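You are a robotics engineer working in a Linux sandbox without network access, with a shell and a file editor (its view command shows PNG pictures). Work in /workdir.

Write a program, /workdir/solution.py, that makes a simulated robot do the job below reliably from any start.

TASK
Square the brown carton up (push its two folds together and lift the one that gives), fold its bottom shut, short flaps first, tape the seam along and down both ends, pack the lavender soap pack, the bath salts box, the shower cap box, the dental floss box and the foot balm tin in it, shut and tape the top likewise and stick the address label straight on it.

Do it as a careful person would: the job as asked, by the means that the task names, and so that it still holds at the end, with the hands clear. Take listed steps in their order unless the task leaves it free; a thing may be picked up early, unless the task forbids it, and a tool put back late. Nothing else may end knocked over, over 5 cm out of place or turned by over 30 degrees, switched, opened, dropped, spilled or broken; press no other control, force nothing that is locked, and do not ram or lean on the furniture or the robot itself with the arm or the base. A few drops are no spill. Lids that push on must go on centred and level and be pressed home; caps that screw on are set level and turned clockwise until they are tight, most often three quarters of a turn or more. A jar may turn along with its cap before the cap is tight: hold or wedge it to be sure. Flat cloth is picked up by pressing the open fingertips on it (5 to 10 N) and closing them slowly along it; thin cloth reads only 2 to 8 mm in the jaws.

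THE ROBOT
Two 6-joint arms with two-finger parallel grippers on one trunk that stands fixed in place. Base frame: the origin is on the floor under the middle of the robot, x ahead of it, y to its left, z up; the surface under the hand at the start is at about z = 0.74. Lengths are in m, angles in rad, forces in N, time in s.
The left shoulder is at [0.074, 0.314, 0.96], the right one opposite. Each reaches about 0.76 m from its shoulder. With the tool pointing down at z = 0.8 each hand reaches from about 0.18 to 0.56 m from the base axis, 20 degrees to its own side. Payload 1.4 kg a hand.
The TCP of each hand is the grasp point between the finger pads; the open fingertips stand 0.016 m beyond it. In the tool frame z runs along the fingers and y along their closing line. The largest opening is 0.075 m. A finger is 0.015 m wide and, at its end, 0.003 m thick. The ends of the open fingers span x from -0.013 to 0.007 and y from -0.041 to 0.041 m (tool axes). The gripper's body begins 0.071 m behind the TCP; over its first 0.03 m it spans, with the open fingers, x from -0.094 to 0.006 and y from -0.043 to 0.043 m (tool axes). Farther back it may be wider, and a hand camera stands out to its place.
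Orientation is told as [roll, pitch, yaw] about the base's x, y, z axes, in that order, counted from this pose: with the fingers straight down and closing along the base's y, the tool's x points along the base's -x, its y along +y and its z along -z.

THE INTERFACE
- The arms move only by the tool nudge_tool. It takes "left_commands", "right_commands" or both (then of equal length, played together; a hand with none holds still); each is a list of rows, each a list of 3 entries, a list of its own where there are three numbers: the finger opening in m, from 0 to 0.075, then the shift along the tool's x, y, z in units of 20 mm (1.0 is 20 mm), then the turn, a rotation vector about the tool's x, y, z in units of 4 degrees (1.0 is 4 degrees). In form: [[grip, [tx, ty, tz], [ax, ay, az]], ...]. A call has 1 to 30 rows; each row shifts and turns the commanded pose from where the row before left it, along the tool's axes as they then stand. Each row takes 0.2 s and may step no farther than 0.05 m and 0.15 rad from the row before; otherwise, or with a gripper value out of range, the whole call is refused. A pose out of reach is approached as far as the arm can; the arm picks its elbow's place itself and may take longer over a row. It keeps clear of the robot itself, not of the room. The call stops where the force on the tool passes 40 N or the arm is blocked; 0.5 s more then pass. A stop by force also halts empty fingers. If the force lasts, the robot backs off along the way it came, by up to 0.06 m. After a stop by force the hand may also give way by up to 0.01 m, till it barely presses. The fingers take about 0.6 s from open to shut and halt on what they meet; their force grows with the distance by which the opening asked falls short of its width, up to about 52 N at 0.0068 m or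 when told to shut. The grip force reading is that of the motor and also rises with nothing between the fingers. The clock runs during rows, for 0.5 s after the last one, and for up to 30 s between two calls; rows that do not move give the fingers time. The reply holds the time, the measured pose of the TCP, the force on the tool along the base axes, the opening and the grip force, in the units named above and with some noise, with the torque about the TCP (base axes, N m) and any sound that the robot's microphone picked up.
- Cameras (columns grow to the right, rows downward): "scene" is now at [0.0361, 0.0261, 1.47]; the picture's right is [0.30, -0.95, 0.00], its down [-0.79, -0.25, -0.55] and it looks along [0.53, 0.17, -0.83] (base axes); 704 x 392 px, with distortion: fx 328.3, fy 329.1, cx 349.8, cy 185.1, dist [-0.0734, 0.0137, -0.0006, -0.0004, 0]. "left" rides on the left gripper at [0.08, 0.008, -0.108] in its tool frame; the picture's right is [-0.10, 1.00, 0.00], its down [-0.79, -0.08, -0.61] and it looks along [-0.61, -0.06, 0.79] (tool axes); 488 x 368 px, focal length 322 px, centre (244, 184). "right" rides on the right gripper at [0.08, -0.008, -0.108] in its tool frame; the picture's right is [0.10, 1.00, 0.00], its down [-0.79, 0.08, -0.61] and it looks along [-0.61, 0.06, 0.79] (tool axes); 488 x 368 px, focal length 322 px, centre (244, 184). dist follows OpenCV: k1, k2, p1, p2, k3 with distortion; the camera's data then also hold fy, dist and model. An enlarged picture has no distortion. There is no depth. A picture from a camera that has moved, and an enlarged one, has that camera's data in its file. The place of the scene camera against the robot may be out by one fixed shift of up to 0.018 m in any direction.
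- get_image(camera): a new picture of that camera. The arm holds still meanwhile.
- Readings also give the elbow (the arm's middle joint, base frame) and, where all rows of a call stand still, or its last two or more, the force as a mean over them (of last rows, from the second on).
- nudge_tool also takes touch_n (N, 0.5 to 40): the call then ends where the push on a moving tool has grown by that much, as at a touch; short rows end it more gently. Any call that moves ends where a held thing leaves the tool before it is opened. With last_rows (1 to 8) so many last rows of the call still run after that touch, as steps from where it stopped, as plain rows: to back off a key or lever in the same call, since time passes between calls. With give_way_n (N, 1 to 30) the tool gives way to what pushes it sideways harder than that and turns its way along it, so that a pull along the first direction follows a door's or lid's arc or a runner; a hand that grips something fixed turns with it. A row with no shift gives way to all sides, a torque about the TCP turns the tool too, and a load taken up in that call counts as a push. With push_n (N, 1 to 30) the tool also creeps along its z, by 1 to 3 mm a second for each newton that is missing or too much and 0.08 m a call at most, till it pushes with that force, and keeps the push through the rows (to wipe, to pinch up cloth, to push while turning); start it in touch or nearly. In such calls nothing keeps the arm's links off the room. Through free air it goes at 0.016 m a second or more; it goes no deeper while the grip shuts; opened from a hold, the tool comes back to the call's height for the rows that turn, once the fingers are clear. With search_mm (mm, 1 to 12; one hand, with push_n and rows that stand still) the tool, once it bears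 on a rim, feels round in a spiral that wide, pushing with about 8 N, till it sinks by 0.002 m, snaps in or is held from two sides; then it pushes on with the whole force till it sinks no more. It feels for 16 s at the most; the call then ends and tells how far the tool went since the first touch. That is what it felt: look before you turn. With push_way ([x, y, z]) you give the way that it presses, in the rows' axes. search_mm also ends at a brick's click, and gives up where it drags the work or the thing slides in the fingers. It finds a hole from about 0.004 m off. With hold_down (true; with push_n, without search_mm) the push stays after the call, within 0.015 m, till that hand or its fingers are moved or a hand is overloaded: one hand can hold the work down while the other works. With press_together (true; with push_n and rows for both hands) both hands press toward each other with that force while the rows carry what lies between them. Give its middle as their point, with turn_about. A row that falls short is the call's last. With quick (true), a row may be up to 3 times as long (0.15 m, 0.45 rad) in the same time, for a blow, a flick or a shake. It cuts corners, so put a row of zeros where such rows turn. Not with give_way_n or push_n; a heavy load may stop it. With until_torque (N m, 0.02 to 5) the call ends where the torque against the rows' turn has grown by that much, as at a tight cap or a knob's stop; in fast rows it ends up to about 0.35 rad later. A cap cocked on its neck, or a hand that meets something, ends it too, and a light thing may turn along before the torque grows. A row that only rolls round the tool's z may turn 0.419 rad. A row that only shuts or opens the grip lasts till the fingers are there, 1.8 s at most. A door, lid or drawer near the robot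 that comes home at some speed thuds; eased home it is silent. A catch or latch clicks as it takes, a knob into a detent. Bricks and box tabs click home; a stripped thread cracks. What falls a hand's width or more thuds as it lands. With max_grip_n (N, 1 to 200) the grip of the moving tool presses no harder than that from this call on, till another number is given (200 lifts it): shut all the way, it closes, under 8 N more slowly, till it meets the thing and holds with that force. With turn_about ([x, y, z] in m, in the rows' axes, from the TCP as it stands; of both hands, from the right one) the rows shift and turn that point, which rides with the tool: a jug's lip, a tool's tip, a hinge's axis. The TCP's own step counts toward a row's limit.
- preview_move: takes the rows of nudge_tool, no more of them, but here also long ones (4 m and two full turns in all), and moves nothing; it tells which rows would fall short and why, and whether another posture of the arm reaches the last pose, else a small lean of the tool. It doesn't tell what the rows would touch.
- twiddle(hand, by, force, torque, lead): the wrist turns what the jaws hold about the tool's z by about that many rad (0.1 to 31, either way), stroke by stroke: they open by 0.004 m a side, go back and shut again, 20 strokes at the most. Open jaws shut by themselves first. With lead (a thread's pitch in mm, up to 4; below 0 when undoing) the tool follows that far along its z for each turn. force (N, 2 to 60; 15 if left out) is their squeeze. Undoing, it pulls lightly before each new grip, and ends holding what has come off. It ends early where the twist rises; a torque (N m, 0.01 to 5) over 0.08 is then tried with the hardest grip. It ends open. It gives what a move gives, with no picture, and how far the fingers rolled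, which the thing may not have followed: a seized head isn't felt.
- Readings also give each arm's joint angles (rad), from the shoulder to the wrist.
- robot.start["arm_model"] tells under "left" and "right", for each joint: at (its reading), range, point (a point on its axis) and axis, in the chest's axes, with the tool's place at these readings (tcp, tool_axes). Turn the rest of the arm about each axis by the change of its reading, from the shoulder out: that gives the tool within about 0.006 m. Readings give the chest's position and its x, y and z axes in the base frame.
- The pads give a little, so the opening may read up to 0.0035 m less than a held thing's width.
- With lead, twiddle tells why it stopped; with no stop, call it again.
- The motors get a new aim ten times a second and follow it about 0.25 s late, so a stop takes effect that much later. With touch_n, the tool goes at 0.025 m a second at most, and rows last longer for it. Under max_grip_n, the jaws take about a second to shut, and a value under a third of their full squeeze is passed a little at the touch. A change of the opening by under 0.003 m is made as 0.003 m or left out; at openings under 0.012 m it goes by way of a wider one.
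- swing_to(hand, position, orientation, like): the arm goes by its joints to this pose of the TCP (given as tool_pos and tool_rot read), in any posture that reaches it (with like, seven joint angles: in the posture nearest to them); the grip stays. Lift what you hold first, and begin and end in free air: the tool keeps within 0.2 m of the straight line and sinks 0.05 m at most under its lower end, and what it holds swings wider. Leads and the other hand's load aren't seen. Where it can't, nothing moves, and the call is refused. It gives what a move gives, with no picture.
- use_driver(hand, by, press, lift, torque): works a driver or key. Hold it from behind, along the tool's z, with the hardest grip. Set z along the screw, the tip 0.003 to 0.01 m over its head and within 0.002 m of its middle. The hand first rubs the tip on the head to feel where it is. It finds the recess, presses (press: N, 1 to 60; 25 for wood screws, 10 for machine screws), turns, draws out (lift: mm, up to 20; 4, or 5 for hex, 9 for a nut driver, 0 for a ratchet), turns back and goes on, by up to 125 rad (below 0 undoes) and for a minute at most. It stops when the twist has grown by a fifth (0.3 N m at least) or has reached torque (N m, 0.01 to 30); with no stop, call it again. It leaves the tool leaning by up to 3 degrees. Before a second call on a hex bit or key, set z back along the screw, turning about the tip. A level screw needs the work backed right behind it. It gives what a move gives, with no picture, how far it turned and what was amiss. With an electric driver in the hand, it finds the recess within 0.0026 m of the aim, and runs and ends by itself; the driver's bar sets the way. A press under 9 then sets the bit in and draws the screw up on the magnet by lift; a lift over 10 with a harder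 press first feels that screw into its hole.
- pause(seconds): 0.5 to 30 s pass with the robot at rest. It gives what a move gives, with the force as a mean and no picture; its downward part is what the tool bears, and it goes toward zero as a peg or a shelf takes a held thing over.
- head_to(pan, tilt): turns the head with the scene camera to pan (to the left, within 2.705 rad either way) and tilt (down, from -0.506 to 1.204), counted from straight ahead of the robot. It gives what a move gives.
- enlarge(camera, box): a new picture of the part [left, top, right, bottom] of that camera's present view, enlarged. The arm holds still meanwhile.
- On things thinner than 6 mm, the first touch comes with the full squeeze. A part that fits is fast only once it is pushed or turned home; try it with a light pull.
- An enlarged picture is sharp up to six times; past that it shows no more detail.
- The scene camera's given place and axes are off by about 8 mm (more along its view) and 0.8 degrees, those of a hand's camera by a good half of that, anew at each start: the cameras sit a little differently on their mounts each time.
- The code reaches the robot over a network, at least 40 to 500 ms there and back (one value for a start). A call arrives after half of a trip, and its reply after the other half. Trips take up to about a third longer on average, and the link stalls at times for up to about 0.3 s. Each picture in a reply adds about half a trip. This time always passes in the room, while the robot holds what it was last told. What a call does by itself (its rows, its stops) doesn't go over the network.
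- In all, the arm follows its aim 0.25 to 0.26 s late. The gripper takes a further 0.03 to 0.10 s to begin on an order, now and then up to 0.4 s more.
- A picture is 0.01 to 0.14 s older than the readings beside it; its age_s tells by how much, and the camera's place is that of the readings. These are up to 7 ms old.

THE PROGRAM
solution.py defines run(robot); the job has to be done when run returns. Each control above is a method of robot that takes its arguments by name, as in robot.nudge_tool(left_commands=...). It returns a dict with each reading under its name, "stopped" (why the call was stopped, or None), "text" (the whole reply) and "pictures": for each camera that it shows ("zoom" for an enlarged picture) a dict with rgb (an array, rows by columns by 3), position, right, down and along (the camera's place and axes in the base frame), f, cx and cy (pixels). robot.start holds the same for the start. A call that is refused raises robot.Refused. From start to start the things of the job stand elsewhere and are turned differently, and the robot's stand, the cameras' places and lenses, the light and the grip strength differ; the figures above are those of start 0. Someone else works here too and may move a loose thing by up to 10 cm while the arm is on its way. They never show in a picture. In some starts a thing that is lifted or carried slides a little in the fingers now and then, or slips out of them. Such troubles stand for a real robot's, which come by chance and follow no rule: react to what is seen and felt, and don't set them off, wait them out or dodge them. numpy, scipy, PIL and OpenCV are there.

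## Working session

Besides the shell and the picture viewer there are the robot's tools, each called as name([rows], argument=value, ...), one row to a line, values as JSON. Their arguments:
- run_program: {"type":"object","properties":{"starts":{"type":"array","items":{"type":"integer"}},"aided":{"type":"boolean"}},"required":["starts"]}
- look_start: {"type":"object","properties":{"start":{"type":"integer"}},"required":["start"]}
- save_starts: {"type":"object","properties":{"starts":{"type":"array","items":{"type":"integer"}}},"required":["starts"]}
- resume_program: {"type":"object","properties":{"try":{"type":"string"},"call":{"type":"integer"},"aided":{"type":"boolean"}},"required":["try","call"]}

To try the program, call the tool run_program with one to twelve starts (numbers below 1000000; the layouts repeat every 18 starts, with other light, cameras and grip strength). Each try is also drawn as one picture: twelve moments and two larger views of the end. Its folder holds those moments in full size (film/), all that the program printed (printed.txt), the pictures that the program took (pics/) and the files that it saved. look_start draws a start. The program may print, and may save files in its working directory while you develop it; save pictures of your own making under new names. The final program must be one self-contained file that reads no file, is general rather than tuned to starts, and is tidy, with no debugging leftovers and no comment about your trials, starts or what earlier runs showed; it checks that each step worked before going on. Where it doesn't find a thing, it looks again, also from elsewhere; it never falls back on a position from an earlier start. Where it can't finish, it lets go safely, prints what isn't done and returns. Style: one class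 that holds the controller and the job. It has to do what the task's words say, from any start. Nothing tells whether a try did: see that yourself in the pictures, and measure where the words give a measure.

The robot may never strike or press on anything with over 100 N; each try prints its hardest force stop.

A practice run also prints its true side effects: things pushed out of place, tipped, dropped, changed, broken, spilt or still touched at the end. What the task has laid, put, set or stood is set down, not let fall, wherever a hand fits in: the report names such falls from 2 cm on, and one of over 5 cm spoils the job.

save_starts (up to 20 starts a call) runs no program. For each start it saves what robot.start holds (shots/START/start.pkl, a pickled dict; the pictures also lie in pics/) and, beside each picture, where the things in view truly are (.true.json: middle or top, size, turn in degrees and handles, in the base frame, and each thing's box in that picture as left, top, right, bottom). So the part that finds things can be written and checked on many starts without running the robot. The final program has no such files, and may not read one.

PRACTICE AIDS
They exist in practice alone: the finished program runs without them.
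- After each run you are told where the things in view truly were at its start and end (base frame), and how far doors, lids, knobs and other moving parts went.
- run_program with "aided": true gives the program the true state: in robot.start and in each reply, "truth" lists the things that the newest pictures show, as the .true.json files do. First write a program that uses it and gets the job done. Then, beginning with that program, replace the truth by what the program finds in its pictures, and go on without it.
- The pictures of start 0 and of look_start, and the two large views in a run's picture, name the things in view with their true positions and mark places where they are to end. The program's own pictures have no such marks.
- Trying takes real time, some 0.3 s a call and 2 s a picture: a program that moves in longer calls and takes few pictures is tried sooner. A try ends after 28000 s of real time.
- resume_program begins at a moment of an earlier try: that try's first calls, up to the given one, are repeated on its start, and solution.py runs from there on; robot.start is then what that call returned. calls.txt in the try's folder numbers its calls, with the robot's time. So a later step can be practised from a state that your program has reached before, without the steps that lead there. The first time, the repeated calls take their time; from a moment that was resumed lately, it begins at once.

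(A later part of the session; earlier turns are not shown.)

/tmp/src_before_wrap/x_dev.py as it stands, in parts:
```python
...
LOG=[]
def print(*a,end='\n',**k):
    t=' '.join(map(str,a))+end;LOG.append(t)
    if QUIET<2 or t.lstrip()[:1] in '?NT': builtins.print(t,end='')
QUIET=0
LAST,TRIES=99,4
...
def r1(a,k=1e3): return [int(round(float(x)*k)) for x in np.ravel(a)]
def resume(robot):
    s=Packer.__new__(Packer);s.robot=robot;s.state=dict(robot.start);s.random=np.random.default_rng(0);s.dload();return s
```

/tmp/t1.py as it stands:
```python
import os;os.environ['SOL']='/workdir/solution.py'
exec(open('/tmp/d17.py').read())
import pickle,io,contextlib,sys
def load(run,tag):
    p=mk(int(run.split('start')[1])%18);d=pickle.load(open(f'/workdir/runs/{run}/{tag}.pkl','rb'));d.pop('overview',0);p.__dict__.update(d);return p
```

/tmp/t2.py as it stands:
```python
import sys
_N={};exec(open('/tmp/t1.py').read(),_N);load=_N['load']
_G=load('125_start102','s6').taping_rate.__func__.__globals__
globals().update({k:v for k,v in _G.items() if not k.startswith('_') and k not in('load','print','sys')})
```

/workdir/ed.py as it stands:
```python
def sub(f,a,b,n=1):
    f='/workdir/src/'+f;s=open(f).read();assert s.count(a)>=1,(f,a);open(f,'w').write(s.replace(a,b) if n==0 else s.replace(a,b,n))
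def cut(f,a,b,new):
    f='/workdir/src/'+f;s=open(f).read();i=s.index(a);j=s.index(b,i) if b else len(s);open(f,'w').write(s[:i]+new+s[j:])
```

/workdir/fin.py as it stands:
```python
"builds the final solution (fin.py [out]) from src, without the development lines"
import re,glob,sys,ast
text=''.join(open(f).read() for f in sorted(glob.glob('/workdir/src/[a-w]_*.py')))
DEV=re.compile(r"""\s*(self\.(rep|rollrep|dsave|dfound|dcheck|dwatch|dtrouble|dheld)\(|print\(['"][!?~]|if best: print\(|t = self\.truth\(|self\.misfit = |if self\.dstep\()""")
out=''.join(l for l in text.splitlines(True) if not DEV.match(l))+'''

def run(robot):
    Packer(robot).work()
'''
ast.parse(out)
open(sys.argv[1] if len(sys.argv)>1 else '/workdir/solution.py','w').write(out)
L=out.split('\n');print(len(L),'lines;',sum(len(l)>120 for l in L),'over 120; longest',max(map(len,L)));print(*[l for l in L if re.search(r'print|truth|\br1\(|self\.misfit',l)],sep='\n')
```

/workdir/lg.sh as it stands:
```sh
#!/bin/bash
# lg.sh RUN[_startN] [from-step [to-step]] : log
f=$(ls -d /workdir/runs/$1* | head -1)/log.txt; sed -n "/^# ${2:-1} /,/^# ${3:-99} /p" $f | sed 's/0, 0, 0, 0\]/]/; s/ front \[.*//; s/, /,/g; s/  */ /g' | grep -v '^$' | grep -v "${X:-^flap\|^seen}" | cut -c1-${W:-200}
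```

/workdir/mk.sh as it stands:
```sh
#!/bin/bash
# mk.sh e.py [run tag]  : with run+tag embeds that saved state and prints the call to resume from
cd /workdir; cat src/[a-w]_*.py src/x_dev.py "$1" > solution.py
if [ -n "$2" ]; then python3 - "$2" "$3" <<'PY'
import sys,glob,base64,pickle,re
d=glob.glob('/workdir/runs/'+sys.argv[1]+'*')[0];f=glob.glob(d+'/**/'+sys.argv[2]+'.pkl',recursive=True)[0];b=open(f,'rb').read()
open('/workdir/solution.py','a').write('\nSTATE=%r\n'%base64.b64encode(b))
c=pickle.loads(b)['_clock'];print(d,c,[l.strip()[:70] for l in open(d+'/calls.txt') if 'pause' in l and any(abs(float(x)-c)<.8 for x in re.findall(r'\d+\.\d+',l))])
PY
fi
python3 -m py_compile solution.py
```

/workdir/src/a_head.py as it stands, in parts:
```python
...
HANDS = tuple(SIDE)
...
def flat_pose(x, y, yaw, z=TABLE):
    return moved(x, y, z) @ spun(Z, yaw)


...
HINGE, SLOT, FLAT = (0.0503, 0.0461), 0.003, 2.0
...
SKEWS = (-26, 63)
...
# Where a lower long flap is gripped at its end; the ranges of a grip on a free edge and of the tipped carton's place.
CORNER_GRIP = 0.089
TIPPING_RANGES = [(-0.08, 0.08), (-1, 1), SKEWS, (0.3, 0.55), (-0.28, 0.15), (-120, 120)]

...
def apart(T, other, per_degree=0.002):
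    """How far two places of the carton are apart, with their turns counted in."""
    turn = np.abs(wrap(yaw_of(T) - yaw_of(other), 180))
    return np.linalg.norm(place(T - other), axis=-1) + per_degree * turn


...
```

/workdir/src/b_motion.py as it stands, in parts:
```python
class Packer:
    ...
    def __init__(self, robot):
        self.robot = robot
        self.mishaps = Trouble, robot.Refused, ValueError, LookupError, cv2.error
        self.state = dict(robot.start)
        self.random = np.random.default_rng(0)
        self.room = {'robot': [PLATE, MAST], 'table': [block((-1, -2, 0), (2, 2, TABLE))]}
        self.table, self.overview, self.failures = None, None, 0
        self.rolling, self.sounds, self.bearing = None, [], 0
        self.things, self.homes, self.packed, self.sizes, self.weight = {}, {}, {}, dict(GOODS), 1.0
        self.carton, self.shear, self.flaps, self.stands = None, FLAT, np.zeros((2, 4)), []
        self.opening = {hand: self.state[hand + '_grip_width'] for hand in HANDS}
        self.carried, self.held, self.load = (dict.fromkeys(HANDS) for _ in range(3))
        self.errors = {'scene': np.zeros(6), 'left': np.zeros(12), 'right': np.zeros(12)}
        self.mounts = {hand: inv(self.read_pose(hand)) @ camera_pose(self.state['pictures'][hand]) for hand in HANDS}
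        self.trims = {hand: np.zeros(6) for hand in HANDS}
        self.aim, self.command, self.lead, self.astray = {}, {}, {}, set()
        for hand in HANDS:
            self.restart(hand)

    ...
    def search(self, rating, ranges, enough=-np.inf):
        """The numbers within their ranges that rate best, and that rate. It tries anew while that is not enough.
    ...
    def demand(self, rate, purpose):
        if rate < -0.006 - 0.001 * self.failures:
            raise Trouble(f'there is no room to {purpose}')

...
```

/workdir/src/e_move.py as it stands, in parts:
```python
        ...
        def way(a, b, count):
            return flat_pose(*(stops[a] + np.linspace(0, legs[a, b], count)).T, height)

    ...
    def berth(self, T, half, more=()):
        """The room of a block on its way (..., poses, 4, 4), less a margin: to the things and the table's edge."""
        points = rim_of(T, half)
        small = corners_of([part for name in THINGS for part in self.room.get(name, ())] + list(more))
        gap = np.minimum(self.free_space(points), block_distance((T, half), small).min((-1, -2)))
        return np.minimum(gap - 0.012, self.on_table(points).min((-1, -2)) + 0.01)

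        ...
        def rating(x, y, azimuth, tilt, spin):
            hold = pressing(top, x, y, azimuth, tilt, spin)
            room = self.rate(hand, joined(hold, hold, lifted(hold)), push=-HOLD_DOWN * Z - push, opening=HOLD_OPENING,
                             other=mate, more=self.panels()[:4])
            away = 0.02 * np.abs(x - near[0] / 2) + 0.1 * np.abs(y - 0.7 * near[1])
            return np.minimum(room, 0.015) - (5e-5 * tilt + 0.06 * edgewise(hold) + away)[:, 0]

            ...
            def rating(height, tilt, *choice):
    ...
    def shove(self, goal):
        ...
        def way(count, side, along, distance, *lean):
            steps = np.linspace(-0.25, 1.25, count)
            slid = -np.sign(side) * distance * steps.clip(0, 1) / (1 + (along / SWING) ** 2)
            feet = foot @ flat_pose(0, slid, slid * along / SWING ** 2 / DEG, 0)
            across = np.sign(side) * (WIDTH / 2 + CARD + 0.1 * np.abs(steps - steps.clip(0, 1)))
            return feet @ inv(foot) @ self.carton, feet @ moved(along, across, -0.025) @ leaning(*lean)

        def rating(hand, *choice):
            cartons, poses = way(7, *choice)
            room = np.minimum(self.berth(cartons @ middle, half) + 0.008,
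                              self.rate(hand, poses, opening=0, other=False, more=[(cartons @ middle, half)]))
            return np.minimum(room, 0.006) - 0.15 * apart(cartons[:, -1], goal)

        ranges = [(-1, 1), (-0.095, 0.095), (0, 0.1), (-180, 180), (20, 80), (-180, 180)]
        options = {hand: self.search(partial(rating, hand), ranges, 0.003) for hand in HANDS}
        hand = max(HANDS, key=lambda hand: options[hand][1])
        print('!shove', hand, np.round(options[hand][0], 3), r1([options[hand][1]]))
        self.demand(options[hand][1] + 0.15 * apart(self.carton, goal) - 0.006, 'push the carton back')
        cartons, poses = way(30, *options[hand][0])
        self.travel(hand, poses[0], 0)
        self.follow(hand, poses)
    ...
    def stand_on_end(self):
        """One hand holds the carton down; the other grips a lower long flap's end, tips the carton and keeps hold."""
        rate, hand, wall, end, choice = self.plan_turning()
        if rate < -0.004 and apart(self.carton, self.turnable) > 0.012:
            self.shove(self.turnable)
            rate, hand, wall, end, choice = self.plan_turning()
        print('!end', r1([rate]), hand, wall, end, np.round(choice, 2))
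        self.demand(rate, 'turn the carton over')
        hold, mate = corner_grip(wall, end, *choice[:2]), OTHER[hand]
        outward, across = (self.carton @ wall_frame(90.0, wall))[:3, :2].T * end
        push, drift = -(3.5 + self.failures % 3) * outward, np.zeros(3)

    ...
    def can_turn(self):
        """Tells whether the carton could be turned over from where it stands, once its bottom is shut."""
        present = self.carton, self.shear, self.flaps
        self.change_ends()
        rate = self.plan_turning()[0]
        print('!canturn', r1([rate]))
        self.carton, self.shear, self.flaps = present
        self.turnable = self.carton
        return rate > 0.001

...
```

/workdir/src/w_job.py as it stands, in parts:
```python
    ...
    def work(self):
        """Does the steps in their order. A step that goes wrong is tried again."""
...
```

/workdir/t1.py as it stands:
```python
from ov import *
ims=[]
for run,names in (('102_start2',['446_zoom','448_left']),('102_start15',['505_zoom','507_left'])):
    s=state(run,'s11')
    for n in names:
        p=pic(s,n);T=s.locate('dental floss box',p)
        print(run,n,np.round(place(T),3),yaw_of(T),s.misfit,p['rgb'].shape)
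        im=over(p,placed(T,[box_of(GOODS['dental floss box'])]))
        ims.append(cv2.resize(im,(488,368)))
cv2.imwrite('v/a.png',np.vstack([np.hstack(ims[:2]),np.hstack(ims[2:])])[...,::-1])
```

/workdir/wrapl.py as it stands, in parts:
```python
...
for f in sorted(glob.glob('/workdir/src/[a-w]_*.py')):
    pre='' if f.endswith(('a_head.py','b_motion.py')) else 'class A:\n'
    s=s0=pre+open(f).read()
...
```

```bash
cd /workdir && cat > /tmp/p.py <<'E'
from ed import *
sub('e_move.py','''        def rating(hand, *choice):
            cartons, poses = way(7, *choice)
            room = np.minimum(self.berth(cartons @ middle, half) + 0.008,
                              self.rate(hand, poses, opening=0, other=False, more=[(cartons @ middle, half)]))
            return np.minimum(room, 0.006) - 0.15 * apart(cartons[:, -1], goal)

        ranges = [(-1, 1), (-0.095, 0.095), (0, 0.1), (-180, 180), (20, 80), (-180, 180)]
        options = {hand: self.search(partial(rating, hand), ranges, 0.003) for hand in HANDS}
        hand = max(HANDS, key=lambda hand: options[hand][1])
        print('!shove', hand, np.round(options[hand][0], 3), r1([options[hand][1]]))
        self.demand(options[hand][1] + 0.15 * apart(self.carton, goal) - 0.006, 'push the carton back')
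        cartons, poses = way(30, *options[hand][0])
''','''        def rating(hand, *choice):
            cartons, poses = way(7, *choice)
            room = np.minimum(self.berth(cartons @ middle, half) + 0.008,
                              self.rate(hand, poses, opening=0, other=False, more=[(cartons @ middle, half)]))
            return np.minimum(room, 0.006) - 0.05 * apart(cartons[:, -1], goal)

        ranges = [(-1, 1), (-0.095, 0.095), (0, 0.1), (-180, 180), (20, 80), (-180, 180)]
        hand, choice, rate = max(((hand, *self.search(partial(rating, hand), ranges, 0.005)) for hand in HANDS),
                                 key=lambda option: option[2])
        print('!shove', hand, np.round(choice, 3), r1([rate]))
        self.demand(rate, 'push the carton back')
        cartons, poses = way(30, *choice)
''')
sub('e_move.py','''        if rate < -0.004 and apart(self.carton, self.turnable) > 0.012:''','''        if rate < -0.004 and self.turnable is not None:''')
sub('e_move.py','''        self.turnable = self.carton
        return rate > 0.001''','''        self.turnable = self.carton if rate > 0.001 else None
        return rate > 0.001''')
sub('b_motion.py','''        self.carton, self.shear, self.flaps, self.stands = None, FLAT, np.zeros((2, 4)), []
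''','''        self.carton, self.shear, self.flaps = None, FLAT, np.zeros((2, 4))
        self.stands, self.turnable = [], None
''')
sub('a_head.py','''CORNER_GRIP = 0.089
''','''CORNER_GRIP = 0.089
''')
E
PYTHONPATH=. python3 /tmp/p.py; sed -n 408,413p src/a_head.py; sed -n '/def dload/,/^    def /p;/def dsave/,/^    def /p;/def dstep/,/^    def /p;/^def go/,/^def /p' src/x_dev.py
```

```text
SHUTTING, HOLD_DOWN, HOLD_OPENING, LEAST_CREASE = 17.0, 13.0, 0.04, 33
# Where a lower long flap is gripped at its end; the ranges of a grip on a free edge and of the tipped carton's place.
CORNER_GRIP = 0.089
TIPPING_RANGES = [(-0.08, 0.08), (-1, 1), SKEWS, (0.3, 0.55), (-0.28, 0.15), (-120, 120)]


    def dstep(s,n,name):
        if n<getattr(s,'dfirst',0): return True
        if n>LAST: raise Stop()
        s.dfirst=n;s.dn=0
        if n: s.dsave('s%d'%n)
        print('\n#',n,name,'t=%d'%s.state['clock'],'cpu=%d'%time.process_time())
    def dtrouble(s,t):
    def dsave(s,tag):
        d={k:v for k,v in s.__dict__.items() if k not in('robot','state','mishaps')}
        d['overview']={k:(v if k in('f','cx','cy','pose','given','hand') else np.zeros((392,704,0))) for k,v in d['overview'].items()}
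        s.state.update(s.robot.pause(seconds=.5));d['_clock']=s.state['clock']
        pickle.dump(d,open(tag+'.pkl','wb'))
    def dcheck(s):
    def dload(s):
        import base64
        s.load=dict.fromkeys(HANDS);s.astray=set();s.mishaps=Trouble,s.robot.Refused,ValueError,LookupError,cv2.error;s.stands=[];s.bearing=0;s.sizes=dict(GOODS);s.trims={h:np.zeros(6) for h in HANDS};s.__dict__.update(pickle.loads(base64.b64decode(STATE)))
        if 'gun_home' in s.__dict__: s.homes={'gun':s.gun_home}
    def rollrep(s,S):
def go(robot):
    s=resume(robot) if 'STATE' in globals() else Packer(robot)
    try: s.work()
    except Stop: pass
    finally: open('log.txt','w').write(''.join(LOG))
    return s
np.set_printoptions(precision=4,suppress=True,linewidth=170)
def r1(a,k=1e3): return [int(round(float(x)*k)) for x in np.ravel(a)]
```

```bash
cd /workdir && cat > /tmp/p.py <<'E'
from ed import *
sub('a_head.py','''TIPPING_RANGES = [(-0.08, 0.08), (-1, 1), SKEWS, (0.3, 0.55), (-0.28, 0.15), (-120, 120)]
''','''TIPPING_RANGES = [(-0.08, 0.08), (-1, 1), SKEWS, (0.3, 0.55), (-0.28, 0.15), (-120, 120)]
# How far from its middle the carton rubs on the table, as a mean.
SWING = 0.115
''')
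E
PYTHONPATH=. python3 /tmp/p.py; cat > e1.py <<'E'
TRIES=3;QUIET=2;LAST=8
def run(robot):
    s=resume(robot);s.turnable=flat_pose(.422,-.178,148,s.carton[2,3])
    try: s.work()
    except Stop: pass
    finally: open('log.txt','w').write(''.join(LOG))
E
./mk.sh e1.py 132_start127 s7
```

```text
/workdir/runs/132_start127 793.5 ['332 793.5 s pause']
```

resume_program(try="132_start127", call=332, aided=true)

```text
start 127: the program ran to its end; ended at 1022 s after 85 calls; force stops 0; side effects: none; picture: runs/133_start127/film.png
truly, at the start (base frame, m): brown carton middle [0.517, -0.131, 0.742], turned -85.0 degrees; lavender soap pack middle [0.289, 0.158, 0.754], turned -56.0 degrees; brown carton inside top [0.473, -0.135, 0.818], turned -85.0 degrees; bath salts box middle [0.363, 0.059, 0.759], turned -101.0 degrees; shower cap box middle [0.474, 0.295, 0.751], turned 76.0 degrees; dental floss box middle [0.406, 0.175, 0.75], turned 119.0 degrees; foot balm tin middle [0.486, 0.14, 0.752], turned 167.0 degrees; address label middle [0.692, -0.28, 0.815], turned -90.0 degrees; brown carton left bottom flap middle [0.429, -0.103, 0.748], turned to 0.0 degrees (shut 90.0, open 0.0); brown carton front bottom flap middle [0.428, -0.139, 0.742], turned to 0.0 degrees (shut 90.0, open 0.0); brown carton left wall middle [0.514, -0.096, 0.748], turned to 2.0 degrees (shut 90.0, open 0.0); brown carton back bottom flap middle [0.441, -0.288, 0.751], turned to 0.0 degrees (shut 90.0, open 0.0); brown carton back wall middle [0.53, -0.281, 0.751], turned to 178.0 degrees (shut 90.0, open 0.0); brown carton left top flap middle [0.599, -0.089, 0.748], turned to 0.0 degrees (shut 90.0, open 0.0); brown carton front top flap middle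 [0.605, -0.124, 0.742], turned to 0.0 degrees (shut 90.0, open 0.0); brown carton back top flap middle [0.618, -0.273, 0.751], turned to 0.0 degrees (shut 90.0, open 0.0)
truly, at the end (base frame, m): brown carton middle [0.402, -0.224, 0.792], turned -155.0 degrees; lavender soap pack middle [0.336, -0.212, 0.761], turned -153.0 degrees; brown carton inside top [0.369, -0.155, 0.748], turned -155.0 degrees; bath salts box middle [0.366, 0.066, 0.759], turned -95.0 degrees; shower cap box middle [0.474, 0.295, 0.751], turned 76.0 degrees; dental floss box middle [0.406, 0.175, 0.75], turned 119.0 degrees; foot balm tin middle [0.486, 0.14, 0.752], turned 167.0 degrees; address label middle [0.692, -0.28, 0.815], turned -90.0 degrees; brown carton right top flap middle [0.261, -0.206, 0.877], turned to -6.2 degrees (shut 90.0, open 0.0); brown carton front top flap middle [0.402, -0.225, 0.881], turned to -1.1 degrees (shut 90.0, open 0.0); brown carton right wall middle [0.265, -0.204, 0.792], turned to 87.5 degrees (shut 90.0, open 0.0); brown carton right bottom flap middle [0.299, -0.186, 0.746], turned to 89.9 degrees (shut 90.0, open 0.0); brown carton back top flap middle [0.331, -0.089, 0.881], turned to 1.1 degrees (shut 90.0, open 0.0); brown carton front bottom flap middle [0.386, -0.19, 0.742], turned to 90.2 degrees (shut 90.0, open 0.0); blue tape gun middle [0.425, -0.641, 0.769], turned -130.0 degrees; brown carton back wall middle [0.331, -0.088, 0.792], turned to 92.5 degrees (shut 90.0, open 0.0)
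truly, parts that move: brown carton left bottom flap turns from 90 (shut) to 0 (open) degrees: 0 at the start, -0.1 to 152.8 on the way, 89.9 at the end; brown carton front bottom flap turns from 90 (shut) to 0 (open) degrees: 0 at the start, -13.6 to 90.4 on the way, 90.2 at the end; brown carton left wall turns from 90 (shut) to 0 (open) degrees: 2 at the start, 2 to 135 on the way, 87.5 at the end; brown carton back bottom flap turns from 90 (shut) to 0 (open) degrees: 0 at the start, -75 to 90.4 on the way, 90.1 at the end; brown carton back wall turns from 90 (shut) to 0 (open) degrees: 178 at the start, 45 to 178 on the way, 92.5 at the end; brown carton left top flap turns from 90 (shut) to 0 (open) degrees: 0 at the start, -19.2 to 2 on the way, -7.6 at the end; brown carton front top flap turns from 90 (shut) to 0 (open) degrees: 0 at the start, -2.3 to 6.7 on the way, -1.1 at the end; brown carton back top flap turns from 90 (shut) to 0 (open) degrees: 0 at the start, -1.8 to 2 on the way, 1.1 at the end
```

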